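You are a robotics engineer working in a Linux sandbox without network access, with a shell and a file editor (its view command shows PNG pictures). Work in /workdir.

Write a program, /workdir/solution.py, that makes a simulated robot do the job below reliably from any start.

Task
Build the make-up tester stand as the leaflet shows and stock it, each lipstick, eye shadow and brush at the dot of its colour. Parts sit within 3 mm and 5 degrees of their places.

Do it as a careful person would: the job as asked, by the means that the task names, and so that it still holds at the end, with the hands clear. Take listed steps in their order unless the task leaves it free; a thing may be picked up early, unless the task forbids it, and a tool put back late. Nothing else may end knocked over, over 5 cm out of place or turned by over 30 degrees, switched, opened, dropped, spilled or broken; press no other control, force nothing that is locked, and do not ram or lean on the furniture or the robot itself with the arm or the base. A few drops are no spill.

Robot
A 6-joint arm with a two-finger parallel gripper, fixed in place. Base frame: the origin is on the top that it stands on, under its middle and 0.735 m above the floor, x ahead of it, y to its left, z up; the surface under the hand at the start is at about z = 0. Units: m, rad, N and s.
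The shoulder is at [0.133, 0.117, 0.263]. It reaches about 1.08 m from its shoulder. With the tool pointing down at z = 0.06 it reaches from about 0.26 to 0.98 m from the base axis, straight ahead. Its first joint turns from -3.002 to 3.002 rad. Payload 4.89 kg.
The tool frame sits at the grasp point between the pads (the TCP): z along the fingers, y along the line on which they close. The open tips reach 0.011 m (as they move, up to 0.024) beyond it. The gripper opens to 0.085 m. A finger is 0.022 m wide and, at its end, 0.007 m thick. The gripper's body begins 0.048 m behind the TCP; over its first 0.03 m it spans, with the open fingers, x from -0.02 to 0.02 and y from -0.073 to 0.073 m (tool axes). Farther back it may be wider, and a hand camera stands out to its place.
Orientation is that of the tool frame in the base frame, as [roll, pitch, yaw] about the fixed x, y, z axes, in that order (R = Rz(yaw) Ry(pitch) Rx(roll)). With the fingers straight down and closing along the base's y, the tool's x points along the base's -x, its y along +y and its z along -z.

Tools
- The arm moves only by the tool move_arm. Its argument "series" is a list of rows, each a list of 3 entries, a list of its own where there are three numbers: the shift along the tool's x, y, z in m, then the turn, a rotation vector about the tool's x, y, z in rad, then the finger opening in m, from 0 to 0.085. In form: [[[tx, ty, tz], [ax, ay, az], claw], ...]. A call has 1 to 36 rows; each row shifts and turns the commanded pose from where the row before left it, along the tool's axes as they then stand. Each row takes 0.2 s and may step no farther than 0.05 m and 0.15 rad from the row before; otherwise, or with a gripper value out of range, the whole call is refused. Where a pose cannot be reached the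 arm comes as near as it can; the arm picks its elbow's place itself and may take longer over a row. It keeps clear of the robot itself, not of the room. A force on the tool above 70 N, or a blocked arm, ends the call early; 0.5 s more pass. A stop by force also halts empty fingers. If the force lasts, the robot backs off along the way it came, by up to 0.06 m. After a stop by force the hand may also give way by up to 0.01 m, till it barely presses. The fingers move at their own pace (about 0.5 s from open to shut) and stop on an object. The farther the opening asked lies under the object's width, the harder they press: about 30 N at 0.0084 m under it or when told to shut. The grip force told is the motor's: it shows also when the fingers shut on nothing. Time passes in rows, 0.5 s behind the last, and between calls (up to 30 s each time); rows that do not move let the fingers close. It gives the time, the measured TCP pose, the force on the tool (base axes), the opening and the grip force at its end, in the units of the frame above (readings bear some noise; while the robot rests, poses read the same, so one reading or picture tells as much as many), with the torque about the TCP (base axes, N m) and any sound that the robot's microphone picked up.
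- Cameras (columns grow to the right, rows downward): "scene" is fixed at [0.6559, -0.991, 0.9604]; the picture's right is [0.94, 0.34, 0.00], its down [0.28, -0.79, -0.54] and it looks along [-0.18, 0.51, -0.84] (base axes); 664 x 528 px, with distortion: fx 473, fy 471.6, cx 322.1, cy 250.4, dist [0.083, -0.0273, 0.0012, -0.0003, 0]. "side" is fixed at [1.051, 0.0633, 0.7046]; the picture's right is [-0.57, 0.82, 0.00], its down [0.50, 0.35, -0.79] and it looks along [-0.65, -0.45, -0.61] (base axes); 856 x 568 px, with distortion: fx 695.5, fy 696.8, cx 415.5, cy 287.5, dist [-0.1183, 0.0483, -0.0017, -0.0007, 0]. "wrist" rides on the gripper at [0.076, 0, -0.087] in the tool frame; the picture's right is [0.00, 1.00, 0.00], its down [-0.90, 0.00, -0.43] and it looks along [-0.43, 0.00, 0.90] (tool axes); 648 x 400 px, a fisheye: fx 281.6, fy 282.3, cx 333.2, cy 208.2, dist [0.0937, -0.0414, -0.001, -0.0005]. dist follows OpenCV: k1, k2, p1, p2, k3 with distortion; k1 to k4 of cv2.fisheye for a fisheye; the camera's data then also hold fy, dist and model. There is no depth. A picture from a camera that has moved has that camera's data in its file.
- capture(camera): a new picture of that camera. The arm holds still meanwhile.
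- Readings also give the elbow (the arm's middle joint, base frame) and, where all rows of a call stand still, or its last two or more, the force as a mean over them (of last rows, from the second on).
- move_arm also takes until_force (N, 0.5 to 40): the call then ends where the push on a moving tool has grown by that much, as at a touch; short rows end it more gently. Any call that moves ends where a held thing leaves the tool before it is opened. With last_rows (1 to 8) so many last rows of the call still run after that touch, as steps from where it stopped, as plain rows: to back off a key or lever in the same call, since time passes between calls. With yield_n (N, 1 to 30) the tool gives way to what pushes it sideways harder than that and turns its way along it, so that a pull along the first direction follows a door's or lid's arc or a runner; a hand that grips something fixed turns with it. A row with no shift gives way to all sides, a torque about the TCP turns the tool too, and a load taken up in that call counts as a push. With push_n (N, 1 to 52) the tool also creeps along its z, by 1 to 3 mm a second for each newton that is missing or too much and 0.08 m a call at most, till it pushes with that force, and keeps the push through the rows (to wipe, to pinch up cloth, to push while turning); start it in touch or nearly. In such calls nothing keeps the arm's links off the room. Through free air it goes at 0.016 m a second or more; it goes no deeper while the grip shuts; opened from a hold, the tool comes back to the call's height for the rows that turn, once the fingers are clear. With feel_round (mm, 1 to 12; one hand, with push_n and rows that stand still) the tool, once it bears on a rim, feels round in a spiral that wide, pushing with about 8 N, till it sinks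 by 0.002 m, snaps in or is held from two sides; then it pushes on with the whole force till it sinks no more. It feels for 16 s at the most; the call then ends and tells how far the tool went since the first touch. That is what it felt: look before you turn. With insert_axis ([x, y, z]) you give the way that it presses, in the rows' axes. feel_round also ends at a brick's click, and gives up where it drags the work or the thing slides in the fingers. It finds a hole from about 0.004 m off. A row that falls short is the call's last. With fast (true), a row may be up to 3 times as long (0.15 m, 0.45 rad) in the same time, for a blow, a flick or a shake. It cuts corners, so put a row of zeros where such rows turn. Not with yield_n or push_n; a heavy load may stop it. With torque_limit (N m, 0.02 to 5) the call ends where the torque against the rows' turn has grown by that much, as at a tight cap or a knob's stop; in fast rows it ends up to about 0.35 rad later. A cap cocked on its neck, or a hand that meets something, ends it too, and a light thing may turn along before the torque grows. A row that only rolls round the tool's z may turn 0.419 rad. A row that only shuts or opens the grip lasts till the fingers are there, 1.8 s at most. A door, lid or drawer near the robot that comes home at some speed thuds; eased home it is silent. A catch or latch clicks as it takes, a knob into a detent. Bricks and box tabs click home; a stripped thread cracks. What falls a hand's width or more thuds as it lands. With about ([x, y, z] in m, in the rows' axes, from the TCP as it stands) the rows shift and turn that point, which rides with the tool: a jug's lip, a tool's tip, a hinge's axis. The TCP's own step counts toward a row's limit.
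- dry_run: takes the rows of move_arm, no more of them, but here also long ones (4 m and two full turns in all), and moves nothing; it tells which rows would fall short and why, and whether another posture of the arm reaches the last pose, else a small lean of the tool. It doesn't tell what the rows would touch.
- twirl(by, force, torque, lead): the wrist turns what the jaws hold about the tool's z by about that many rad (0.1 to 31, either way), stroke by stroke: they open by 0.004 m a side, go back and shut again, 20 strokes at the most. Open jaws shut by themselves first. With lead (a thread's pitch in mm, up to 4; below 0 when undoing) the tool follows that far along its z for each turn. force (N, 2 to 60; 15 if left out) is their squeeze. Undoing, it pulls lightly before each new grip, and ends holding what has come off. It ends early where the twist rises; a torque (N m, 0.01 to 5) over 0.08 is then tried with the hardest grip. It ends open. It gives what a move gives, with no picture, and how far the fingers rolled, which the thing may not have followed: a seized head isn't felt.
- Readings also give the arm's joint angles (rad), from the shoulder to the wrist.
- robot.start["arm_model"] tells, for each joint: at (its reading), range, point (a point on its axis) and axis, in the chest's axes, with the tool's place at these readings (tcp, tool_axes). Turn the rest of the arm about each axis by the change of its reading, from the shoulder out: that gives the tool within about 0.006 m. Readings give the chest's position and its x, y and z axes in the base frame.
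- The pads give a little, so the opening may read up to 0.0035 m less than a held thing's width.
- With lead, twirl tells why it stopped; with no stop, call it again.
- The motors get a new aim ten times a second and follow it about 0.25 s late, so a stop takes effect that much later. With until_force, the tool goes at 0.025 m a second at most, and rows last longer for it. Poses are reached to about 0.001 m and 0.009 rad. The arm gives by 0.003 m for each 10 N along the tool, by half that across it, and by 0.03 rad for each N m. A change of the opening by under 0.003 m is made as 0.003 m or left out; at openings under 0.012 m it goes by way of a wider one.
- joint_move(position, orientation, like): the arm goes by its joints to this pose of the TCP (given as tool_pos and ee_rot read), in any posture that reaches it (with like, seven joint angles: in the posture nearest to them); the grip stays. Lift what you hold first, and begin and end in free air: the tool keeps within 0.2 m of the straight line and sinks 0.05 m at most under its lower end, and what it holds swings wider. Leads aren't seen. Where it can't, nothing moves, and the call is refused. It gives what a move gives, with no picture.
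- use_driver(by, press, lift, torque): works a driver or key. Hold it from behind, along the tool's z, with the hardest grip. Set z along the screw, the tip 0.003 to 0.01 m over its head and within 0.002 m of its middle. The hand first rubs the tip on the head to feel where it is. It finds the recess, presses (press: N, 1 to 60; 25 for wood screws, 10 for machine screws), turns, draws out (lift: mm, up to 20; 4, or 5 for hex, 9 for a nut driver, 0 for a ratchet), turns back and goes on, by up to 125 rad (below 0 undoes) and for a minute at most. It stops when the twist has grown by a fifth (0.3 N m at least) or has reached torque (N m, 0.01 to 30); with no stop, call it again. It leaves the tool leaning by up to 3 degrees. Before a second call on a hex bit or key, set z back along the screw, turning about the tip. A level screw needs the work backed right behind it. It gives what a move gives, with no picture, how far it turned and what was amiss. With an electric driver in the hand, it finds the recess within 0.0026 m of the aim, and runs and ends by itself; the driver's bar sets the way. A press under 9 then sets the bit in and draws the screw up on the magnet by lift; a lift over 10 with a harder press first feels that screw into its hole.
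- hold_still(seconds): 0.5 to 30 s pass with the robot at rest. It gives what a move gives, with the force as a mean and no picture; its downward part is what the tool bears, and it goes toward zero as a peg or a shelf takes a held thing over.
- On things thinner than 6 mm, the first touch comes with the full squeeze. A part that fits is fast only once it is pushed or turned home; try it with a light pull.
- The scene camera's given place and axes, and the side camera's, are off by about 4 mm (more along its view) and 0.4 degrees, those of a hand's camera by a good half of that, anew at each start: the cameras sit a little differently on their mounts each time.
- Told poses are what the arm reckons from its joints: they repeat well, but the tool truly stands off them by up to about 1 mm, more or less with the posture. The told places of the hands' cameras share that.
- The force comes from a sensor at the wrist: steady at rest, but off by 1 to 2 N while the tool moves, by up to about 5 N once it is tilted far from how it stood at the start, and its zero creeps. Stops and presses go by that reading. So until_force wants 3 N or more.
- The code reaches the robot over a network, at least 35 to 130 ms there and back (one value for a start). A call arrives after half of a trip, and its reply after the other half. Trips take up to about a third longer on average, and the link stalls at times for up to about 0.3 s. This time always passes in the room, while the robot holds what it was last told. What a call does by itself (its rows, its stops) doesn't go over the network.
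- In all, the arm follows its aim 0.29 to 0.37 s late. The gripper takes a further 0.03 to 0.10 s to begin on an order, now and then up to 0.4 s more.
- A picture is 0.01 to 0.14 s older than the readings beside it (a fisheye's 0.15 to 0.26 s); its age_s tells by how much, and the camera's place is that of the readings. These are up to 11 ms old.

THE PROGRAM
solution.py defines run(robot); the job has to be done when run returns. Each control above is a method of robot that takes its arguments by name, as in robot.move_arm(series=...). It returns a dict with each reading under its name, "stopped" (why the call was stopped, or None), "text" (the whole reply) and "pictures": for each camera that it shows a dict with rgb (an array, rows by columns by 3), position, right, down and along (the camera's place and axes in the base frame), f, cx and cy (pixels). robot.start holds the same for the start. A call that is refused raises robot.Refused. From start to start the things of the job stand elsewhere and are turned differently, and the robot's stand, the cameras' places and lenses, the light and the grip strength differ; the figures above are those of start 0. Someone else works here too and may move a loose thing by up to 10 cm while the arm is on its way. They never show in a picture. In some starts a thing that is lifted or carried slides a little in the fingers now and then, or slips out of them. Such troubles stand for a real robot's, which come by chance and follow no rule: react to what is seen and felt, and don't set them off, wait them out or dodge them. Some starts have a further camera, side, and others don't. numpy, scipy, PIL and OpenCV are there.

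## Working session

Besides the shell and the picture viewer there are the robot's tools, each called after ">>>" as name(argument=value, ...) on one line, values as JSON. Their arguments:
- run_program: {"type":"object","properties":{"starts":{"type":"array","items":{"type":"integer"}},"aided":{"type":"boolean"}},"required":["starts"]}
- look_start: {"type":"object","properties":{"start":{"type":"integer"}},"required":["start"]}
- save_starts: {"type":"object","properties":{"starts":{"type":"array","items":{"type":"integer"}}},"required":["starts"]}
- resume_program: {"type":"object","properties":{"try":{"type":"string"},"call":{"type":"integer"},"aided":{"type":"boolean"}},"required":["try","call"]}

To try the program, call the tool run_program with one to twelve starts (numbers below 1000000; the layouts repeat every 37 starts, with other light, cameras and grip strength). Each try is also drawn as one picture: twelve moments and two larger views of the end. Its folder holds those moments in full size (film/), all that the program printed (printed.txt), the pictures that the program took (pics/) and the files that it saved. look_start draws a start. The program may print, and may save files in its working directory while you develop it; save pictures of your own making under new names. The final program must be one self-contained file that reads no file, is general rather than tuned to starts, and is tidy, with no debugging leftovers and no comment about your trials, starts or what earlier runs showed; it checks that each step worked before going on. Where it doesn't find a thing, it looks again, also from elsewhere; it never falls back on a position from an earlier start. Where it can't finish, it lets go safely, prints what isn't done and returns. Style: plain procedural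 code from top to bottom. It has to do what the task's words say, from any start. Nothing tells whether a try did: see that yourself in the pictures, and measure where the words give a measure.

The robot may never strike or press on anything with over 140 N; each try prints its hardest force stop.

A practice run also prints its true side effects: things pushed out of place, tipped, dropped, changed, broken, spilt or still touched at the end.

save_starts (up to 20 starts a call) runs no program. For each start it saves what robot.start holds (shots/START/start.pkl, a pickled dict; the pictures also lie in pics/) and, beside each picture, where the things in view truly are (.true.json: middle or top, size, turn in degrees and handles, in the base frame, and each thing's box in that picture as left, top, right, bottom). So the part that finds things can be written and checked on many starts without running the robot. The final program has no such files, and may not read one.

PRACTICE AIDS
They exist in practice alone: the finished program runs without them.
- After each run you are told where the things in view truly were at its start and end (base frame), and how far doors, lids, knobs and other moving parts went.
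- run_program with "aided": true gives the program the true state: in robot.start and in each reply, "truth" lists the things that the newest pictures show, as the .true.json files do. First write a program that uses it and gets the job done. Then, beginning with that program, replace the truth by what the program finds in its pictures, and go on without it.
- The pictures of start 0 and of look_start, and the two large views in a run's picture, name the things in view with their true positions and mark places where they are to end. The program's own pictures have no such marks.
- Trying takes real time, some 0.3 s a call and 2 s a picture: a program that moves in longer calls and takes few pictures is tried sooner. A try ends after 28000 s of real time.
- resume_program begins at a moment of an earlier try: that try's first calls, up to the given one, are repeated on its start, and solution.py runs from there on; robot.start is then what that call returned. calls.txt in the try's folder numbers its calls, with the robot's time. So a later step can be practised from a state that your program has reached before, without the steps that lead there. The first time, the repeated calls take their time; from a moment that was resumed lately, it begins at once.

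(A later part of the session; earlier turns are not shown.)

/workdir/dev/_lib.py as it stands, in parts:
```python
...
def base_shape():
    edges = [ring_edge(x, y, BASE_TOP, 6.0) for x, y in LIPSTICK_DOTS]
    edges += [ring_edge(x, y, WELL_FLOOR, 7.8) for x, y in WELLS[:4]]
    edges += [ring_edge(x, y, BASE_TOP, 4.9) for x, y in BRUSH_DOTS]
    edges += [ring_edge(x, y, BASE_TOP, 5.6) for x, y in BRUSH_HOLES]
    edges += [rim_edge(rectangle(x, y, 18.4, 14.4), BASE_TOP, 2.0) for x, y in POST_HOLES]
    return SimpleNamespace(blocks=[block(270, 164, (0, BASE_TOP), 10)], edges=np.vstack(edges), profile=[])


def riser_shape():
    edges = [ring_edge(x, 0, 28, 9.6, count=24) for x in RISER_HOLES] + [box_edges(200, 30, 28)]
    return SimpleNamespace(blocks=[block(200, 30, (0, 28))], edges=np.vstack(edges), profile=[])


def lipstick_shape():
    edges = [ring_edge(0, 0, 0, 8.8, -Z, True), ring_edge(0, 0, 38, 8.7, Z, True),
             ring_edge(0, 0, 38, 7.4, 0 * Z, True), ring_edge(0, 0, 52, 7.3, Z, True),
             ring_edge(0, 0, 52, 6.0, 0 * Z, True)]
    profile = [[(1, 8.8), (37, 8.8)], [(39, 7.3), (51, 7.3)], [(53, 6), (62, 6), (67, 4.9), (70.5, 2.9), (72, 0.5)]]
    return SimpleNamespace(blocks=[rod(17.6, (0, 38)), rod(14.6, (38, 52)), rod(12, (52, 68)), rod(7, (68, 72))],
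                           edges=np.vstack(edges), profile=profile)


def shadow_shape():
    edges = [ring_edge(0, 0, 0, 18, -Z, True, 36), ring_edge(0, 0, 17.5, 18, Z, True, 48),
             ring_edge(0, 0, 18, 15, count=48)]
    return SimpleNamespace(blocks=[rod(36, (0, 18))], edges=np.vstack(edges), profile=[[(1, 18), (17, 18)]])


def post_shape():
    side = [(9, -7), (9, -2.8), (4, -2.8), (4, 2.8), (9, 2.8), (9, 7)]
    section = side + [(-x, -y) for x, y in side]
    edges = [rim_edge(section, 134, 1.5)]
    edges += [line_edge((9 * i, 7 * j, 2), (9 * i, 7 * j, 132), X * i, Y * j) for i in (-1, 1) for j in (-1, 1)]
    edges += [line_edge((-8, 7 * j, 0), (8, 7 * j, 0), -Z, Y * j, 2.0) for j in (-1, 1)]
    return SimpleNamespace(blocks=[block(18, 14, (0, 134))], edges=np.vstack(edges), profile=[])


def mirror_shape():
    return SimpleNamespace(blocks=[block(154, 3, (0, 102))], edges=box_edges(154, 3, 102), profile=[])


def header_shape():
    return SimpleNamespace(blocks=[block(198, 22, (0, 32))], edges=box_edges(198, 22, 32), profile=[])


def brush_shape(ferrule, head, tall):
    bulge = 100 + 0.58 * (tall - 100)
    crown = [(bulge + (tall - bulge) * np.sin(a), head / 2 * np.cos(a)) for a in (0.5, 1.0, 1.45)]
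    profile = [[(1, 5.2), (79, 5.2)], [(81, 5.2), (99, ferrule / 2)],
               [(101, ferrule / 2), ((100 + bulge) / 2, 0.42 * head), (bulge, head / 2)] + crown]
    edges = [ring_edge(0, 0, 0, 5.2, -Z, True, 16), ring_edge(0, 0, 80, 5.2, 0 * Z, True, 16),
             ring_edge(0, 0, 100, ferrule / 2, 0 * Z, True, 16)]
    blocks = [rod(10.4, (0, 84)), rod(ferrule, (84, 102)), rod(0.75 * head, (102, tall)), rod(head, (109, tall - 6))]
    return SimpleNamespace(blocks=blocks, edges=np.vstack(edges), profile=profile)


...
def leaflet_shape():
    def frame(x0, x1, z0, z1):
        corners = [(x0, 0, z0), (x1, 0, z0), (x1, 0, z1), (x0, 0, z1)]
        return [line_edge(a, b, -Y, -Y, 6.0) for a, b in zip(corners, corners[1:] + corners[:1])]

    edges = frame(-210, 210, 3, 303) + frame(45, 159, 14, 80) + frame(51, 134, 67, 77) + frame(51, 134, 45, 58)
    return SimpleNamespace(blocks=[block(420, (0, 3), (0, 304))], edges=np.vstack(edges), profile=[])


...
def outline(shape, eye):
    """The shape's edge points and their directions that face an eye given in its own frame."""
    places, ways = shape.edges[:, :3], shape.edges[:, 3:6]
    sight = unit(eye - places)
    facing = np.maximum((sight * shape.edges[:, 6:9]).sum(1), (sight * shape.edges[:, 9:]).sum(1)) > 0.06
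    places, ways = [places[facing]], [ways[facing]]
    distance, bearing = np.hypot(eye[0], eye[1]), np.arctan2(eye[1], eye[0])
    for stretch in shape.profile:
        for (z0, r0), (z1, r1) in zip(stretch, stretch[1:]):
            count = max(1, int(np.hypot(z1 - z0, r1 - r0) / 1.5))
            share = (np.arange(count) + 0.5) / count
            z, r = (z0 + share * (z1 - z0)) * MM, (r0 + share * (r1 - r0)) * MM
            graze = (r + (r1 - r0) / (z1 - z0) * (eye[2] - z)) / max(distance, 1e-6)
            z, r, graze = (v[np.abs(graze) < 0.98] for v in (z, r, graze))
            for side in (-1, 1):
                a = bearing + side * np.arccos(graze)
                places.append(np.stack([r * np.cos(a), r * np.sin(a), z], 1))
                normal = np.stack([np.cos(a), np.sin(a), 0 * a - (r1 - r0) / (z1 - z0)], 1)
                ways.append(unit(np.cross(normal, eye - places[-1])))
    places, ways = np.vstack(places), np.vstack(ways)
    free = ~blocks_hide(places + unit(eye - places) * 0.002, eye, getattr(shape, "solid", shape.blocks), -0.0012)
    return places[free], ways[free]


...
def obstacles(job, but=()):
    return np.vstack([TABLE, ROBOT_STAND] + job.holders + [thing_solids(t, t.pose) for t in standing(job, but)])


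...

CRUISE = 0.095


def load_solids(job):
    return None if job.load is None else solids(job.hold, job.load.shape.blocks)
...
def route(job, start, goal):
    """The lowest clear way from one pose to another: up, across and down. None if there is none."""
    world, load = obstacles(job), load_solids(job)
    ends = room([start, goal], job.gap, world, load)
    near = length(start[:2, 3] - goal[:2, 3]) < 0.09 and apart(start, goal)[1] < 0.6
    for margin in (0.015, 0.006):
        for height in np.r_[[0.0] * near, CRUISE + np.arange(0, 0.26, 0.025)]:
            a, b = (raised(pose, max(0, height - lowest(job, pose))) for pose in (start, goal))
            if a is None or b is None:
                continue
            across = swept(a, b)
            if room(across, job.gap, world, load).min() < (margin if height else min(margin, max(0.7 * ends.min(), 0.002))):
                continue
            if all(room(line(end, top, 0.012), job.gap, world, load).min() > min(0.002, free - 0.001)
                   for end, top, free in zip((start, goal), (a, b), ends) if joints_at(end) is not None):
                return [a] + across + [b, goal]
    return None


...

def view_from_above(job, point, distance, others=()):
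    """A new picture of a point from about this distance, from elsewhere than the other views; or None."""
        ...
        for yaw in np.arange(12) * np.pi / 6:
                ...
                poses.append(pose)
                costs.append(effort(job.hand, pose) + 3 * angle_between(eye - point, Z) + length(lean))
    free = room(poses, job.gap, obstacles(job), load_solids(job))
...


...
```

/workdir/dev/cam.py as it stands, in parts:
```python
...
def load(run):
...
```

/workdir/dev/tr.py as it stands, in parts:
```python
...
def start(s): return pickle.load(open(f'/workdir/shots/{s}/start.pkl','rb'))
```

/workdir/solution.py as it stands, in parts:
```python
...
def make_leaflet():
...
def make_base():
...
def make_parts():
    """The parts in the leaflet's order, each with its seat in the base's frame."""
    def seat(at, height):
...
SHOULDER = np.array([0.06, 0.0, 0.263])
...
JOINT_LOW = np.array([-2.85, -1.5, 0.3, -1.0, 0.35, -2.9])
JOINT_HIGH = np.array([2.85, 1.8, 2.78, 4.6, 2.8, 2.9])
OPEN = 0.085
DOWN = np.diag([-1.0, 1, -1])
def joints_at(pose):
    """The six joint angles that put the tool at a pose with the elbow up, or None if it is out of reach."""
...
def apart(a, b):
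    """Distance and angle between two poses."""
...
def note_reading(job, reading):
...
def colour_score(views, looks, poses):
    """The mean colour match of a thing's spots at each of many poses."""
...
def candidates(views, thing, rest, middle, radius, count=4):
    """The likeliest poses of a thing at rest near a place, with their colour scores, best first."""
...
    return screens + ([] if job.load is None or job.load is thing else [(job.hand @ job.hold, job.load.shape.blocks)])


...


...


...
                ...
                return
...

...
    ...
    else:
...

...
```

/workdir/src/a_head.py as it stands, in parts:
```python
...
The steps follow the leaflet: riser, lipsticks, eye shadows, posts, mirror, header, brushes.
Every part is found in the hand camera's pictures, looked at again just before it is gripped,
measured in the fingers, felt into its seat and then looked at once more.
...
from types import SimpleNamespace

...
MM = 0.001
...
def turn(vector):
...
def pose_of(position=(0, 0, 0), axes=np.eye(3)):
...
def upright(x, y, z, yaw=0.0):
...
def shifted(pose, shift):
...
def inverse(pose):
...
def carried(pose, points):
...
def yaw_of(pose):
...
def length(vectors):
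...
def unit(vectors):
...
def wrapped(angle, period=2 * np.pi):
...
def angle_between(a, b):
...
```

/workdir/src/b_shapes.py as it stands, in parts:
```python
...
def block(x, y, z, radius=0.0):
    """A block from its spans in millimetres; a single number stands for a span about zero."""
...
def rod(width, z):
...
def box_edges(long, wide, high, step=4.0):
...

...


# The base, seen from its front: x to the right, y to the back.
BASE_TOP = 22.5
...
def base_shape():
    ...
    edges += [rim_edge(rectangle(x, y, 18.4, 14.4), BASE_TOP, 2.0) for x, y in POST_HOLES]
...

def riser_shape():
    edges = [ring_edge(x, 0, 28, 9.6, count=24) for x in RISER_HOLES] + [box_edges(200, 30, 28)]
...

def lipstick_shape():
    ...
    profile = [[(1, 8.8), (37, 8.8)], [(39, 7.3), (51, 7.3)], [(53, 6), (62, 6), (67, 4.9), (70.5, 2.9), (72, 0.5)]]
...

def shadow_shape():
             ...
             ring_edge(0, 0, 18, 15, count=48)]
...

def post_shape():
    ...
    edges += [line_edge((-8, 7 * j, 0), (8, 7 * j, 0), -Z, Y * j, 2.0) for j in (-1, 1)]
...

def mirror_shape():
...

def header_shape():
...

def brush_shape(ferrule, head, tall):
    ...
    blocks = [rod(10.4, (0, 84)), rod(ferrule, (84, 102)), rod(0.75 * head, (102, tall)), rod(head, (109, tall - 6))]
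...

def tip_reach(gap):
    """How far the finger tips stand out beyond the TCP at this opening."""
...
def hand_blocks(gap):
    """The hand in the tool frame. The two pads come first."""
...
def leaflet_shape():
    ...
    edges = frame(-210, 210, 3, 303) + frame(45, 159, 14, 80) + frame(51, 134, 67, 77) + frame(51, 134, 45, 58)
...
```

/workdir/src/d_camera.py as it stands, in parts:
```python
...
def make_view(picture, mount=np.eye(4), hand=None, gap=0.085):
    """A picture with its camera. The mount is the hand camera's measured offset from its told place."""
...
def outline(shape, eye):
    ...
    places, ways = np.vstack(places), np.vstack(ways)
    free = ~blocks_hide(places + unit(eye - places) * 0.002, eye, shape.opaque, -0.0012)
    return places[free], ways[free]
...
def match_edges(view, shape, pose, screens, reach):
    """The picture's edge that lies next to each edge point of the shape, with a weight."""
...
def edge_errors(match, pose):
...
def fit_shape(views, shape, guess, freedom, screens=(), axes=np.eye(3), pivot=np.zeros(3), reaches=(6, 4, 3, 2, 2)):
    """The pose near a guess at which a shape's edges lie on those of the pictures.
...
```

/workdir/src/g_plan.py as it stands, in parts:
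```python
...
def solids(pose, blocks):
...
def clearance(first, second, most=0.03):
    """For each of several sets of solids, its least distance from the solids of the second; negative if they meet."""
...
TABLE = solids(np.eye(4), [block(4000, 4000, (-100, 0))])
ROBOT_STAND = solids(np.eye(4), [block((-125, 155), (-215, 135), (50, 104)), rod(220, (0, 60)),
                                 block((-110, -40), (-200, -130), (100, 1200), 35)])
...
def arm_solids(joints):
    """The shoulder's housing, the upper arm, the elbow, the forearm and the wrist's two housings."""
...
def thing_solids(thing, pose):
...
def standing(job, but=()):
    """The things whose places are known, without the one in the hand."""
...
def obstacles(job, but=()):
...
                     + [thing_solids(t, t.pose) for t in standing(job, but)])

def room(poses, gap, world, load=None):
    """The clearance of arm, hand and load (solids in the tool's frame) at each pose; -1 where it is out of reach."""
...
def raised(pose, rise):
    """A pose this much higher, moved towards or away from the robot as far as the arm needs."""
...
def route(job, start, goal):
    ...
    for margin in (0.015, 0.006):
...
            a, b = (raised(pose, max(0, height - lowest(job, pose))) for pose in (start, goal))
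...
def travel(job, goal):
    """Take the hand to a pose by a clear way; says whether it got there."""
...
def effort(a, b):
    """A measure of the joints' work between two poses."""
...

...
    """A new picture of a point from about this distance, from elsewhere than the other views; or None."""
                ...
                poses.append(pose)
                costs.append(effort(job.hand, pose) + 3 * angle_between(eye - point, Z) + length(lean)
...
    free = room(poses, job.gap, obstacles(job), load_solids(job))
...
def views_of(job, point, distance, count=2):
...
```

```bash
cd /workdir; ls src; python3 - <<'EOF'
import re
p='/workdir/src/b_shapes.py'; s=open(p).read()
s=s.replace('''# The base, seen from its front''','''def shape_of(blocks, edges, profile=(), opaque=None):
    """The profile holds stretches of (height, radius) of a round thing; the opaque blocks hide its own edges."""
    return SimpleNamespace(blocks=blocks, edges=np.vstack(edges), profile=profile,
                           opaque=blocks if opaque is None else opaque)


# The base, seen from its front''')
s=s.replace("return SimpleNamespace(blocks=[block(270, 164, (0, BASE_TOP), 10)], edges=np.vstack(edges), profile=[])","return shape_of([block(270, 164, (0, BASE_TOP), 10)], edges, opaque=[])")
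s=s.replace("return SimpleNamespace(blocks=[block(200, 30, (0, 28))], edges=np.vstack(edges), profile=[])","return shape_of([block(200, 30, (0, 28))], edges)")
s=s.replace("""return SimpleNamespace(blocks=[rod(17.6, (0, 38)), rod(14.6, (38, 52)), rod(12, (52, 68)), rod(7, (68, 72))],
                           edges=np.vstack(edges), profile=profile)""","return shape_of([rod(17.6, (0, 38)), rod(14.6, (38, 52)), rod(12, (52, 68)), rod(7, (68, 72))], edges, profile)")
s=s.replace("return SimpleNamespace(blocks=[rod(36, (0, 18))], edges=np.vstack(edges), profile=[[(1, 18), (17, 18)]])","return shape_of([rod(36, (0, 18))], edges, [[(1, 18), (17, 18)]])")
s=s.replace("return SimpleNamespace(blocks=[block(18, 14, (0, 134))], edges=np.vstack(edges), profile=[])","return shape_of([block(18, 14, (0, 134))], edges)")
s=s.replace("return SimpleNamespace(blocks=[block(154, 3, (0, 102))], edges=box_edges(154, 3, 102), profile=[])","return shape_of([block(154, 3, (0, 102))], [box_edges(154, 3, 102)])")
s=s.replace("return SimpleNamespace(blocks=[block(198, 22, (0, 32))], edges=box_edges(198, 22, 32), profile=[])","return shape_of([block(198, 22, (0, 32))], [box_edges(198, 22, 32)])")
s=s.replace("return SimpleNamespace(blocks=blocks, edges=np.vstack(edges), profile=profile)","return shape_of(blocks, edges, profile)")
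s=s.replace("return SimpleNamespace(blocks=[block(420, (0, 3), (0, 304))], edges=np.vstack(edges), profile=[])","return shape_of([block(420, (0, 3), (0, 304))], edges)")
open(p,'w').write(s); print(s.count('SimpleNamespace'))
p='/workdir/src/d_camera.py'; s=open(p).read()
s=s.replace('getattr(shape, "solid", shape.blocks)','shape.opaque'); open(p,'w').write(s)
p='/workdir/src/g_plan.py'; s=open(p).read()
s=s.replace("CRUISE = 0.095\n\n\n","").replace("CRUISE + np.arange","job.cruise + np.arange")
s=s.replace("def view_from_above(job, point, distance, others=()):","def view_from_above(job, point, distance, others=(), heading=None):")
s=s.replace("costs.append(effort(job.hand, pose) + 3 * angle_between(eye - point, Z) + length(lean))","costs.append(effort(job.hand, pose) + 3 * angle_between(eye - point, Z) + length(lean)\n                             + (0 if heading is None else 2 * abs(wrapped(yaw_of(pose) - heading))))")
open(p,'w').write(s)
EOF
cat > src/h_look.py <<'EOF'


# ------------------------------------------------------------------ knowing where things are

def middle_of(thing, pose=None):
    return carried(thing.pose if pose is None else pose, thing.points.mean(0))


def is_upright(pose):
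    return pose[2, 2] > 0.95


def screens_for(job, thing):
    """What may hide a thing's edges."""
    screens = [(t.pose, t.shape.blocks) for t in standing(job, [thing])] + job.holders
    return screens + ([] if job.load in (None, thing) else [(job.hand @ job.hold, job.load.shape.blocks)])


def measure(job, views, thing, guess, rough=False):
    """Fit a thing at rest to the pictures, near a guess."""
    leans = thing.kind in ("post", "mirror", "brush", "leaflet") or not is_upright(guess)
    lean, spin = 0.03 if leans else 0.003, 1e-4 if thing.period == 0 and is_upright(guess) else 0.08
    freedom = [0.008, 0.008, 0.003, lean, lean, spin]
    return fit_shape(views, thing.shape, guess, freedom, screens_for(job, thing), pivot=thing.points.mean(0),
                     reaches=(9, 6, 4, 3, 2, 2) if rough else (5, 3, 2, 2))


def overlaps(job, thing, pose):
    others = [solids(t.pose, t.shape.blocks) for t in standing(job, [thing])]
    return bool(others) and clearance(solids(pose, thing.shape.blocks)[None], np.vstack(others))[0] < -0.005


def find_things(job, views, things, middle, radius, fallen=False):
    """Look for some things near a place; those that are found get their poses."""
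    sightings = []
    for thing in things if views else ():
        for rest in thing.rests if fallen else thing.rests[:1]:
            for score, guess in candidates(views, thing, rest, middle, radius):
                if score > 0.16 and not overlaps(job, thing, guess):
                    fit = measure(job, views, thing, guess, rough=True)
                    score = colour_score(views, thing.looks, fit.pose[None])[0]
                    note("sight", thing.name, middle_of(thing, fit.pose), fit.pose[2, 2], score, fit.share, fit.count)
                    if fit.share > 0.35 and fit.count > 25 and score > 0.2:
                        sightings.append((fit.share * score, thing, fit.pose))
    for _, thing, pose in sorted(sightings, key=lambda sighting: -sighting[0]):
        if thing.pose is None and not overlaps(job, thing, pose):
            thing.pose = pose


def fixed_views(job, fresh=True):
    """A picture from each fixed camera that this start has."""
    names = [name for name in job.robot.start["pictures"] if name != "wrist"]
    return [make_view((job.robot.capture(camera=name) if fresh else job.robot.start)["pictures"][name]) for name in names]


def hints(job, views, thing):
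    """The places at which the fixed cameras may show a thing, likeliest first."""
    found = [c for view in views for rest in thing.rests[:2] for c in candidates([view], thing, rest, (0.4, 0), 0.95, 3)]
    found = [(score * np.exp(-(length(pose[:3, 3] - job.base.pose[:3, 3]) / 0.7) ** 4), middle_of(thing, pose))
             for score, pose in found if not overlaps(job, thing, pose)]
    return [place for score, place in sorted(found, key=lambda hint: -hint[0]) if score > 0.15]


def find_from_afar(job, thing):
    """Find a large thing with the fixed cameras; failing that, again with the hand elsewhere and with its camera."""
    for attempt in range(5):
        if attempt:
            goal = raised(job.hand, max(0, 0.4 - job.hand[2, 3]))
            if goal is not None and not move(job, [goal]) and attempt > 1:
                travel(job, upright(*SHOULDER[:2], 0, (0.5, -0.9, -0.5)[attempt - 2]) @ inverse(upright(*SHOULDER[:2], 0)) @ goal)
        for view in fixed_views(job, attempt > 0) + [snapshot(job)] * (attempt > 0):
            find_things(job, [view], [thing], (0.4, 0), 0.95)
            if thing.pose is not None:
                return
    raise RuntimeError(f"the {thing.name} was not found")


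def calibrate(job):
    """Measure how the hand camera sits on its mount, from views of the base with the hand turned both ways."""
    base, matches, heading = job.base, [], None
    stations = [(0, -0.05, 0.30), (0, 0.05, 0.21), (np.pi, 0.05, 0.21), (np.pi, -0.05, 0.30)]
    for _ in range(12):
        spin, along, distance = stations[len(matches)]
        if not matches:
            swing = np.arctan2(base.pose[1, 3], base.pose[0, 3])
            heading = swing + np.pi / 2
        view = view_from_above(job, carried(base.pose, X * along), distance, heading=heading + spin)
        last, base.pose = base.pose, None
        find_things(job, [view] * (view is not None), [base], last[:3, 3], 0.2)
        if base.pose is None:
            find_from_afar(job, base)
            matches = []
        elif matches and apart(last, base.pose)[0] > 0.015:
            matches = []
        else:
            matches.append(match_edges(view, base.shape, base.pose, (), 2))
        if len(matches) == len(stations):
            break
    else:
        raise RuntimeError("the hand camera could not be measured")

    def errors(x):
        for match in matches:
            match.view.pose = match.view.told @ pose_of(x[:3], turn(x[3:6]))
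        pose = upright(x[6], x[7], 0, x[8])
        return np.concatenate([edge_errors(m, pose) * np.sqrt(m.weights) for m in matches] + [x[:3] / 0.006, x[3:6] / 0.012])

    first = np.r_[np.zeros(6), base.pose[:2, 3], yaw_of(base.pose)]
    x = least_squares(errors, least_squares(errors, first, x_scale=0.001).x, loss="cauchy", f_scale=0.4, x_scale=0.001).x
    job.mount, base.pose = pose_of(x[:3], turn(x[3:6])), upright(x[6], x[7], 0, x[8])
    note("mount", x[:3] * 1000, np.degrees(x[3:6]), np.median(np.abs(errors(x))), np.percentile(np.abs(errors(x)), 90))


def survey(job):
    """Find all parts with the hand camera, going where the fixed cameras hint at them."""
    views = fixed_views(job, False)
    parts = [part for part in job.parts if part.looks]
    places = {part.name: hints(job, views, part) for part in parts}
    for part in parts:
        for place in places[part.name][:3]:
            if part.pose is None:
                missing = [p for p in parts if p.pose is None]
                near = [h for p in missing for h in places[p.name][:1] if length(h - place) < 0.22]
                middle = np.mean(near + [place], 0) * (1, 1, 0)
                close = views_of(job, middle, 0.34)
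                find_things(job, close, missing, middle, 0.22)
                find_things(job, close, [part] * (part.pose is None), place, 0.1, fallen=True)
EOF
cat > src/i_grip.py <<'EOF'


# ------------------------------------------------------------------ choosing a grip

# For each kind, in millimetres and best first: the pairs of faces (their turn about z, and the width between
# them), the places of the pads along x and along z, and how far the thing is drawn out of and led into a seat.
GRIPS = {"leaflet": ([(0, 3), (np.pi, 3)], (0, 40, -40), (290,), 10, 10),
         "riser": ([(0, 30)], (0, 25, -25, 50, -50), (20, 23), 15, 6),
         "lipstick": ([(0, 17.6)], (0,), (28, 32, 24), 18, 14.2),
         "shadow": ([(0, 36)], (0,), (17,), 12, 6),
         "post": ([(0, 14), (np.pi / 2, 18)], (0,), (105, 120, 85, 65), 28, 20),
         "mirror": ([(0, 3)], (0, 25, -25), (86, 72), 30, 114),
         "header": ([(0, 22)], (0, 25, -25, 50, -50), (18, 23), 18, 12),
         "brush": ([(0, 10.4)], (0,), (66, 55, 44), 28, 20)}


def grips(thing):
    """The ways to hold a thing, best first: their cost, the tool's pose in the thing's frame, and the width."""
    faces, alongs, heights, _, _ = GRIPS[thing.kind]
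    own, found = solids(np.eye(4), thing.shape.blocks), []
    for (face, (spin, width)), x, (rank, z), depth, tilt in product(enumerate(faces), alongs, enumerate(heights),
                                                                    (9, 4, -1), range(-90, 91, 15)):
        axes = turn(Z * spin) @ turn(Y * np.radians(tilt)) @ DOWN
        point = np.array([x, thing.points[:, 1].mean() / MM, z]) * MM
        tool = pose_of(point + axes[:, 2] * (depth * MM - tip_reach(width * MM)), axes)
        cost = 0.3 * face + abs(x) / 60 + 0.15 * rank + (9 - depth) / 10 + (tilt / 45) ** 2 + 0.1 * (tilt != 0)
        found.append((cost, tool, width * MM, solids(tool, hand_blocks(width * MM + 0.002)[2:])))
    free = clearance(np.array([grip[3] for grip in found]), own)
    return sorted([grip[:3] for grip, gap in zip(found, free) if gap > 0.002], key=lambda grip: grip[0])


def likenesses(thing):
    """The turns about its z axis that leave a thing the same."""
    return [upright(0, 0, 0, yaw) for yaw in np.arange(0, 6.28, thing.period or np.pi / 12)]


def backed(pose, distance):
    return shifted(pose, -distance * pose[:3, 2])


def stand_off(thing, pose, tool):
    """How far the hand must back off from a grip for its finger tips to be clear of the thing."""
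    local = carried(inverse(tool) @ pose, thing.points)
    return 0.025 + 0.014 - local[np.abs(local[:, 0]) < 0.02, 2].min()


def best_access(job, thing, pose, tool, width, rise):
    """Of the hand poses that hold a thing at a pose with this grip, the best one: cost, likeness and opening."""
    options = [(like, pose @ like @ tool) for like in likenesses(thing)]
    floor = solids(upright(*pose[:2, 3], carried(pose, thing.points)[:, 2].min()), [block(400, 400, (-20, 0))])
    ground = np.vstack([obstacles(job, [thing])] + [floor] * (pose[2, 3] < 0.01))
    options = [option for option, free in zip(options, room([o[1] for o in options], width + 0.006, ground)) if free > 0.0012]
    if not options:
        return None
    away = stand_off(thing, np.eye(4), tool)
    ways = [[hand] + [backed(hand, away * s) for s in (0.25, 0.6, 1)] + [shifted(hand, Z * rise * s) for s in (0.5, 1)]
            for _, hand in options]
    others = [t for t in standing(job, [thing, job.base]) if not (t.placed and t.kind == "riser")]
    world, choices = np.vstack([ROBOT_STAND] + [thing_solids(t, t.pose) for t in others]), []
    for side, extra in ((0.007, 0), (0.003, 0.25)):
        free = room([p for way in ways for p in way], width + 2 * side, world).reshape(len(ways), -1).min(1)
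        for (like, hand), way, gap in zip(options, ways, free):
            if gap > 0.0008:
                cost = extra + 2 * max(0, 1 - gap / 0.009) ** 2 + strain(hand) + 0.04 * effort(job.hand, hand)
                choices.append((cost, like, width + 2 * side, way))
    for cost, like, opening, way in sorted(choices, key=lambda choice: choice[0]):
        if room(way, opening, ground).min() > 0.0008:
            return cost, like, opening
    return None


def strain(pose):
    """A cost that grows as the joints near their limits."""
    joints = joints_at(pose)
    return (np.maximum(0, 1 - np.minimum(joints - JOINT_LOW, JOINT_HIGH - joints) / 0.3) ** 2).sum() * 0.5


def plan_carry(job, thing, target, lead_in):
    """The best grip with which a thing can be both taken and set down at a target pose, or None."""
    best = None
    for cost, tool, width in grips(thing):
        if best is not None and cost > best.cost - 0.15:
            break
        take = best_access(job, thing, thing.pose, tool, width, GRIPS[thing.kind][3] * MM)
        put = take and best_access(job, thing, target, tool, width, lead_in + 0.012)
        if put and (best is None or cost + take[0] + put[0] < best.cost):
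            best = SimpleNamespace(cost=cost + take[0] + put[0], tool=take[1] @ tool, width=width, opening=take[2],
                                   spin=put[1] @ inverse(take[1]), release=put[2])
    return best
EOF
cat > src/k_leaflet.py <<'EOF'


# ------------------------------------------------------------------ the leaflet

def in_shoulders_way(job, pose):
    sweep = np.array([arm_solids([swing, 0, 1, 1, 1, 0])[:2] for swing in np.arange(-2.4, 1.1, 0.1)])
    return clearance(sweep, thing_solids(job.leaflet, pose)).min() < 0.02


def look_at_leaflet(job):
    """Measure the leaflet with the hand camera; returns the views."""
    leaflet = job.leaflet
    for _ in range(3):
        views, last, leaflet.pose = views_of(job, carried(leaflet.pose, (0.1, 0, 0.12)), 0.4), leaflet.pose, None
        find_things(job, views, [leaflet], middle_of(leaflet, last), 0.3)
        if leaflet.pose is not None:
            return views
        find_from_afar(job, leaflet)
    return []


def slide_leaflet(job, choose_target):
    """Take the leaflet by its upper edge and move it, just off the table, to the pose that a function picks."""
    leaflet = job.leaflet
    for _ in range(4):
        views = look_at_leaflet(job)
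        target = choose_target(job, views)
        if target is None or apart(target, leaflet.pose)[0] < 0.012:
            return
        plan = plan_carry(job, leaflet, target, 0)
        if plan is None:
            return
        grip, goal = leaflet.pose @ plan.tool, target @ plan.tool
        away, opening = stand_off(leaflet, leaflet.pose, grip), 0.03
        job.gap = opening
        if not travel(job, backed(grip, away)):
            return
        if not move(job, [grip], until_force=5):
            move(job, gap=0, rest=4)
            note("leaflet gap", job.reading["finger_gap"], job.reading["wrist_force"])
            if job.reading["finger_gap"] > 0.0004:
                goal = shifted(job.hand, goal[:3, 3] - grip[:3, 3])
                stop = move(job, [shifted(job.hand, Z * 0.006), shifted(goal, Z * 0.006)], step=0.012)
                note("carried", stop, job.reading["wrist_force"], job.reading["finger_gap"])
                move(job, [shifted(job.hand, -Z * 0.006)], step=0.003)
                leaflet.pose = job.hand @ inverse(plan.tool)
        move(job, gap=opening, rest=3)
        move(job, [backed(job.hand, away)], step=0.02)


def place_aside(job, views):
    """The nearest free pose along the table at which the leaflet is out of the shoulder's sweep."""
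    leaflet, pose = job.leaflet, job.leaflet.pose
    if not in_shoulders_way(job, shifted(pose, 0.01 * unit(pose[:3, 3] - SHOULDER) * (1, 1, 0))):
        return None
    along = pose[:3, 0] * np.sign(pose[:3, 0] @ (pose[:3, 3] - SHOULDER))
    back = unit(pose[:3, 1] * (1, 1, 0))
    small = [part for part in job.parts if part.kind in ("lipstick", "shadow") and part.pose is None]
    find_things(job, views[:1], small, pose[:3, 3] + 0.3 * along, 0.15)
    world, choices = np.vstack([ROBOT_STAND] + [thing_solids(t, t.pose) for t in standing(job, [leaflet])]), []
    for slant in (0.45, 0.8, 0.2):
        way = [shifted(pose, (along + slant * back) * d) for d in np.arange(0.02, 0.26, 0.01)]
        last = next((i for i, station in enumerate(way) if not in_shoulders_way(job, station)), len(way) - 1)
        choices.append((clearance(np.array([thing_solids(leaflet, p) for p in way[:last + 1]]), world, 0.008).min(), way[last]))
    for part in small:
        part.pose = None
    return max(choices, key=lambda choice: choice[0])[1]


def place_back(job, _):
    """The free pose that is nearest to where the leaflet stood."""
    back = unit(job.leaflet_home[:3, 1] * (1, 1, 0))
    world = np.vstack([thing_solids(t, t.pose) for t in standing(job, [job.leaflet])])
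    choices = [shifted(job.leaflet_home, back * d) for d in (0.012, 0.02, 0.03, 0.04)]
    free = clearance(np.array([thing_solids(job.leaflet, pose) for pose in choices]), world, 0.005)
    return choices[free.argmax()]
EOF
sed -i 's/^from types import SimpleNamespace/from itertools import product\nfrom types import SimpleNamespace/' src/a_head.py
python3 - <<'EOF'
p='/workdir/src/g_plan.py'; s=open(p).read()
s=s.replace("return np.vstack([TABLE, ROBOT_STAND] + job.holders + [thing_solids(t, t.pose) for t in standing(job, but)])","return np.vstack([TABLE, ROBOT_STAND] + [solids(*holder) for holder in job.holders]\n                     + [thing_solids(t, t.pose) for t in standing(job, but)])")
open(p,'w').write(s)
p='/workdir/src/h_look.py'; s=open(p).read()
s=s.replace("([] if job.load in (None, thing) else","([] if job.load is None or job.load is thing else")
open(p,'w').write(s)
EOF
cat > src/y_start.py <<'EOF'


# ------------------------------------------------------------------ the job

def start_job(robot):
    job = SimpleNamespace(robot=robot, gap=OPEN, mount=np.eye(4), load=None, hold=None, holders=[], cruise=0.17,
                          leaflet=make_leaflet(), base=make_base(), parts=make_parts(), leaflet_home=None)
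    job.things = [job.leaflet, job.base] + job.parts
    note_reading(job, robot.start)
    job.camera = inverse(job.hand) @ make_view(robot.start["pictures"]["wrist"]).told
    return job
EOF
cat > dev/hooks.py <<'EOF'


import pickle, time as _time
LOG = []
def _r(x):
    if isinstance(x, np.ndarray): return np.round(x, 4).tolist()
    if isinstance(x, (float, np.floating)): return round(float(x), 4)
    return x
JOB = [None]
def note(*a):
    print(f"{JOB[0].reading['t']:6.1f}" if JOB[0] else '', *[_r(x) for x in a])
_snapshot, _start_job, _move = snapshot, start_job, move
def snapshot(job):
    v = _snapshot(job); import sys
    LOG.append(dict(tag=sys._getframe(1).f_code.co_name + '<' + sys._getframe(2).f_code.co_name, hand=job.hand, gap=v.gap, t=job.reading['t'], load=job.load and job.load.name, hold=job.hold,
                    poses={t.name: t.pose for t in job.things}, holders=list(job.holders)))
    v.number = len(LOG) - 1
    return v
def start_job(robot):
    JOB[0] = _start_job(robot); return JOB[0]
def move(job, poses=(), *a, **k):
    stop = _move(job, poses, *a, **k)
    if stop and 'until_force' not in k and 'push_n' not in k: note('STOPPED', stop)
    elif len(poses) and not stop and 'push_n' not in k and apart(job.hand, poses[-1])[0] > 0.003: note('SHORT', apart(job.hand, poses[-1]), job.reading['joint angles'], job.reading['text'][:200].replace('\n', ' '))
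    return stop
def save():
    job = JOB[0]
    pickle.dump(dict(log=LOG, mount=job.mount, poses={t.name: t.pose for t in job.things}, holders=job.holders), open('log.pkl', 'wb'))
EOF
cat > dev/exp2.py <<'EOF'
def run(robot):
    job = start_job(robot)
    try:
        find_from_afar(job, job.leaflet); find_from_afar(job, job.base)
        if in_shoulders_way(job, job.leaflet.pose):
            job.leaflet_home = job.leaflet.pose
            slide_leaflet(job, place_aside)
            note('leaflet', job.leaflet_home[:3, 3], job.leaflet.pose[:3, 3])
        calibrate(job)
        survey(job)
        for t in job.things: note('FOUND', t.name, None if t.pose is None else t.pose[:3, 3])
    finally:
        save()
EOF
cat > dev/fake.py <<'EOF'
# kinematic stand-in for smoke tests: wrist pictures are warped from the scene picture onto the table plane
from dbg import *
import time
class Fake:
    class Refused(Exception): pass
    def __init__(s,n,L):
        s.L=L; s.start=start(n); s.H=L['hand_pose'](s.start); s.t=0; s.gap=0.085
        s.cam=L['inverse'](s.H)@L['make_view'](s.start['pictures']['wrist']).told; s.scene=L['make_view'](s.start['pictures']['scene'])
    def move_arm(s,series,**k):
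        from scipy.spatial.transform import Rotation as R
        assert 1<=len(series)<=36
        for a,b,g in series:
            assert np.linalg.norm(a)<=0.05 and np.linalg.norm(b)<=0.15
            s.H=s.H@s.L['pose_of'](a,s.L['turn'](b)); s.t+=0.2; s.gap=max(g,0.002)
        return dict(t=s.t,tool_pos=s.H[:3,3].tolist(),ee_rot=R.from_matrix(s.H[:3,:3]).as_euler('xyz').tolist(),stopped=None,finger_gap=s.gap,wrist_force=[0,0,0],text='')
    def capture(s,camera):
        p=dict(s.start['pictures'][camera])
        if camera=='wrist':
            C=s.H@s.cam; p.update(position=C[:3,3],right=C[:3,0],down=C[:3,1],along=C[:3,2]); v=s.L['make_view'](p)
            h,w=v.image.shape[:2]; px=np.stack(np.meshgrid(np.arange(w),np.arange(h)),-1).reshape(-1,2)
            r=s.L['rays'](v,px); P=C[:3,3]+r*((0.02-C[2,3])/np.minimum(r[:,2:],-1e-3))
            p['rgb']=s.L['sample'](s.scene.image,s.L['project'](s.scene,P)).reshape(h,w,3)
        return {'pictures':{camera:p}}
if __name__=='__main__':
    L={'__name__':'x'}; exec(compile(open('/workdir/solution.py').read(),'/workdir/solution.py','exec'),L)
    os.chdir('/tmp'); t0=time.time(); L['run'](Fake(int(sys.argv[1]),L)); print('cpu',time.time()-t0)
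EOF
cat src/*.py dev/hooks.py dev/exp2.py > solution.py; timeout 500 python3 dev/fake.py 33 2>&1 | grep -v sight | tail -40
```

```text
a_head.py
b_shapes.py
c_things.py
d_camera.py
e_arm.py
f_find.py
g_plan.py
1
Traceback (most recent call last):
  File "/workdir/dev/fake.py", line 26, in <module>
    os.chdir('/tmp'); t0=time.time(); L['run'](Fake(int(sys.argv[1]),L)); print('cpu',time.time()-t0)
                                      ~~~~~~~~^^^^^^^^^^^^^^^^^^^^^^^^^^
  File "/workdir/solution.py", line 1246, in run
    slide_leaflet(job, place_aside)
    ~~~~~~~~~~~~~^^^^^^^^^^^^^^^^^^
  File "/workdir/solution.py", line 1150, in slide_leaflet
    views = look_at_leaflet(job)
  File "/workdir/solution.py", line 1138, in look_at_leaflet
    views, last, leaflet.pose = views_of(job, carried(leaflet.pose, (0.1, 0, 0.12)), 0.4), leaflet.pose, None
                                ~~~~~~~~^^^^^^^^^^^^^^^^^^^^^^^^^^^^^^^^^^^^^^^^^^^^^^^^^
  File "/workdir/solution.py", line 906, in views_of
    view = view_from_above(job, np.asarray(point, float), distance, views)
  File "/workdir/solution.py", line 898, in view_from_above
    if travel(job, poses[i]):
       ~~~~~~^^^^^^^^^^^^^^^
  File "/workdir/solution.py", line 868, in travel
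    way = route(job, job.hand, goal)
  File "/workdir/solution.py", line 852, in route
    for height in np.r_[[0.0] * near, job.cruise + np.arange(0, 0.26, 0.025)]:
                        ~~~~~~^~~~~~
TypeError: can't multiply sequence by non-int of type 'numpy.bool'
```

```bash
cd /workdir; sed -i 's/np.r_\[\[0.0\] \* near,/np.r_[[0.0] * int(near),/' src/g_plan.py; sed -i 's/\[floor\] \* (pose\[2, 3\] < 0.01)/[floor] * int(pose[2, 3] < 0.01)/' src/i_grip.py; wc -l src/*; cat src/*.py dev/hooks.py dev/exp2.py > solution.py; timeout 500 python3 dev/fake.py 33 2>&1 | cut -c1-200 | tail -40
```

```text
   79 src/a_head.py
  197 src/b_shapes.py
   90 src/c_things.py
  169 src/d_camera.py
   90 src/e_arm.py
   90 src/f_find.py
  193 src/g_plan.py
  127 src/h_look.py
   89 src/i_grip.py
   76 src/k_leaflet.py
   11 src/y_start.py
 1211 total
 137.8 sight base [0.5628, -0.1249, 0.0129] 1.0 0.1326 0.1203 46.1865
 137.8 sight base [0.6982, 0.0467, 0.0135] 1.0 0.1105 0.1358 52.1474
 139.2 sight base [0.5087, 0.0008, 0.0079] 1.0 0.4557 0.5156 177.3835
 139.2 sight base [0.5623, -0.1788, 0.0138] 1.0 0.1929 0.1372 16.0567
 139.2 sight base [0.4544, -0.2196, 0.0126] 1.0 0.1872 0.1706 16.2095
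 139.2 sight base [0.51, 0.001, 0.0102] 1.0 0.4205 0.9401 361.0
 139.2 sight base [0.5059, 0.031, 0.0125] 1.0 0.1506 0.1471 56.4807
 139.2 sight base [0.5628, -0.1249, 0.0129] 1.0 0.1326 0.1203 46.1865
 139.2 sight base [0.6982, 0.0467, 0.0135] 1.0 0.1105 0.1358 52.1474
 140.6 sight base [0.5087, 0.0008, 0.0079] 1.0 0.4557 0.5156 177.3835
 140.6 sight base [0.5623, -0.1788, 0.0138] 1.0 0.1929 0.1372 16.0567
 140.6 sight base [0.4544, -0.2196, 0.0126] 1.0 0.1872 0.1706 16.2095
 140.6 sight base [0.51, 0.001, 0.0102] 1.0 0.4205 0.9401 361.0
 140.6 sight base [0.5059, 0.031, 0.0125] 1.0 0.1506 0.1471 56.4807
 140.6 sight base [0.5628, -0.1249, 0.0129] 1.0 0.1326 0.1203 46.1865
 140.6 sight base [0.6982, 0.0467, 0.0135] 1.0 0.1105 0.1358 52.1474
 142.0 sight base [0.5087, 0.0008, 0.0079] 1.0 0.4557 0.5156 177.3835
 142.0 sight base [0.5623, -0.1788, 0.0138] 1.0 0.1929 0.1372 16.0567
 142.0 sight base [0.4544, -0.2196, 0.0126] 1.0 0.1872 0.1706 16.2095
 142.0 sight base [0.51, 0.001, 0.0102] 1.0 0.4205 0.9401 361.0
 142.0 sight base [0.5059, 0.031, 0.0125] 1.0 0.1506 0.1471 56.4807
 142.0 sight base [0.5628, -0.1249, 0.0129] 1.0 0.1326 0.1203 46.1865
 142.0 sight base [0.6982, 0.0467, 0.0135] 1.0 0.1105 0.1358 52.1474
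 143.4 sight base [0.5087, 0.0008, 0.0079] 1.0 0.4557 0.5156 177.3835
 143.4 sight base [0.5623, -0.1788, 0.0138] 1.0 0.1929 0.1372 16.0567
 143.4 sight base [0.4544, -0.2196, 0.0126] 1.0 0.1872 0.1706 16.2095
 143.4 sight base [0.51, 0.001, 0.0102] 1.0 0.4205 0.9401 361.0
 143.4 sight base [0.5059, 0.031, 0.0125] 1.0 0.1506 0.1471 56.4807
 143.4 sight base [0.5628, -0.1249, 0.0129] 1.0 0.1326 0.1203 46.1865
 143.4 sight base [0.6982, 0.0467, 0.0135] 1.0 0.1105 0.1358 52.1474
Traceback (most recent call last):
  File "/workdir/dev/fake.py", line 26, in <module>
    os.chdir('/tmp'); t0=time.time(); L['run'](Fake(int(sys.argv[1]),L)); print('cpu',time.time()-t0)
                                      ~~~~~~~~^^^^^^^^^^^^^^^^^^^^^^^^^^
  File "/workdir/solution.py", line 1248, in run
    calibrate(job)
    ~~~~~~~~~^^^^^
  File "/workdir/solution.py", line 1008, in calibrate
    raise RuntimeError("the hand camera could not be measured")
RuntimeError: the hand camera could not be measured
```

```bash
cd /workdir; cat src/*.py dev/hooks.py dev/exp2.py | sed 's/^        calibrate(job)/        pass/' > solution.py; timeout 500 python3 dev/fake.py 33 2>&1 | cut -c1-200 | grep -v sight | tail -32; cat src/*.py dev/hooks.py dev/exp2.py > solution.py
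```

```text
  22.8 leaflet gap 0.002 [0, 0, 0]
  26.2 carried None [0, 0, 0] 0.002
  56.4 leaflet gap 0.002 [0, 0, 0]
  59.8 carried None [0, 0, 0] 0.002
  90.0 leaflet gap 0.002 [0, 0, 0]
  93.4 carried None [0, 0, 0] 0.002
 123.6 leaflet gap 0.002 [0, 0, 0]
 127.0 carried None [0, 0, 0] 0.002
 129.6 leaflet [0.4035, 0.1052, 0.001] [0.4626, 0.2588, 0.0015]
 205.8 FOUND leaflet [0.4626, 0.2588, 0.0015]
 205.8 FOUND base [0.5101, 0.001, -0.0011]
 205.8 FOUND riser None
 205.8 FOUND beige lipstick [0.1454, -0.3259, 0.0017]
 205.8 FOUND pink lipstick [0.6654, 0.2635, 0.0161]
 205.8 FOUND orange lipstick [0.7594, 0.278, 0.0006]
 205.8 FOUND red lipstick [0.5951, 0.2365, 0.0174]
 205.8 FOUND purple lipstick [0.62, 0.1694, 0.0016]
 205.8 FOUND brown lipstick [0.2711, -0.1978, 0.0023]
 205.8 FOUND blue eye shadow [0.8174, 0.1637, 0.0021]
 205.8 FOUND teal eye shadow [0.7052, 0.1263, 0.0023]
 205.8 FOUND green eye shadow [0.8228, 0.2857, 0.0021]
 205.8 FOUND yellow eye shadow [0.7737, 0.1142, 0.0026]
 205.8 FOUND grey eye shadow [0.7605, 0.183, 0.0026]
 205.8 FOUND left post [0.1551, -0.3126, 0.0019]
 205.8 FOUND right post None
 205.8 FOUND mirror None
 205.8 FOUND header [0.3212, -0.2719, 0.0055]
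 205.8 FOUND eye brush [0.2292, -0.2509, 0.0028]
 205.8 FOUND blush brush [0.1106, -0.3631, 0.0017]
 205.8 FOUND bronzer brush [0.2858, -0.2028, 0.0022]
cpu 34.66559410095215
```

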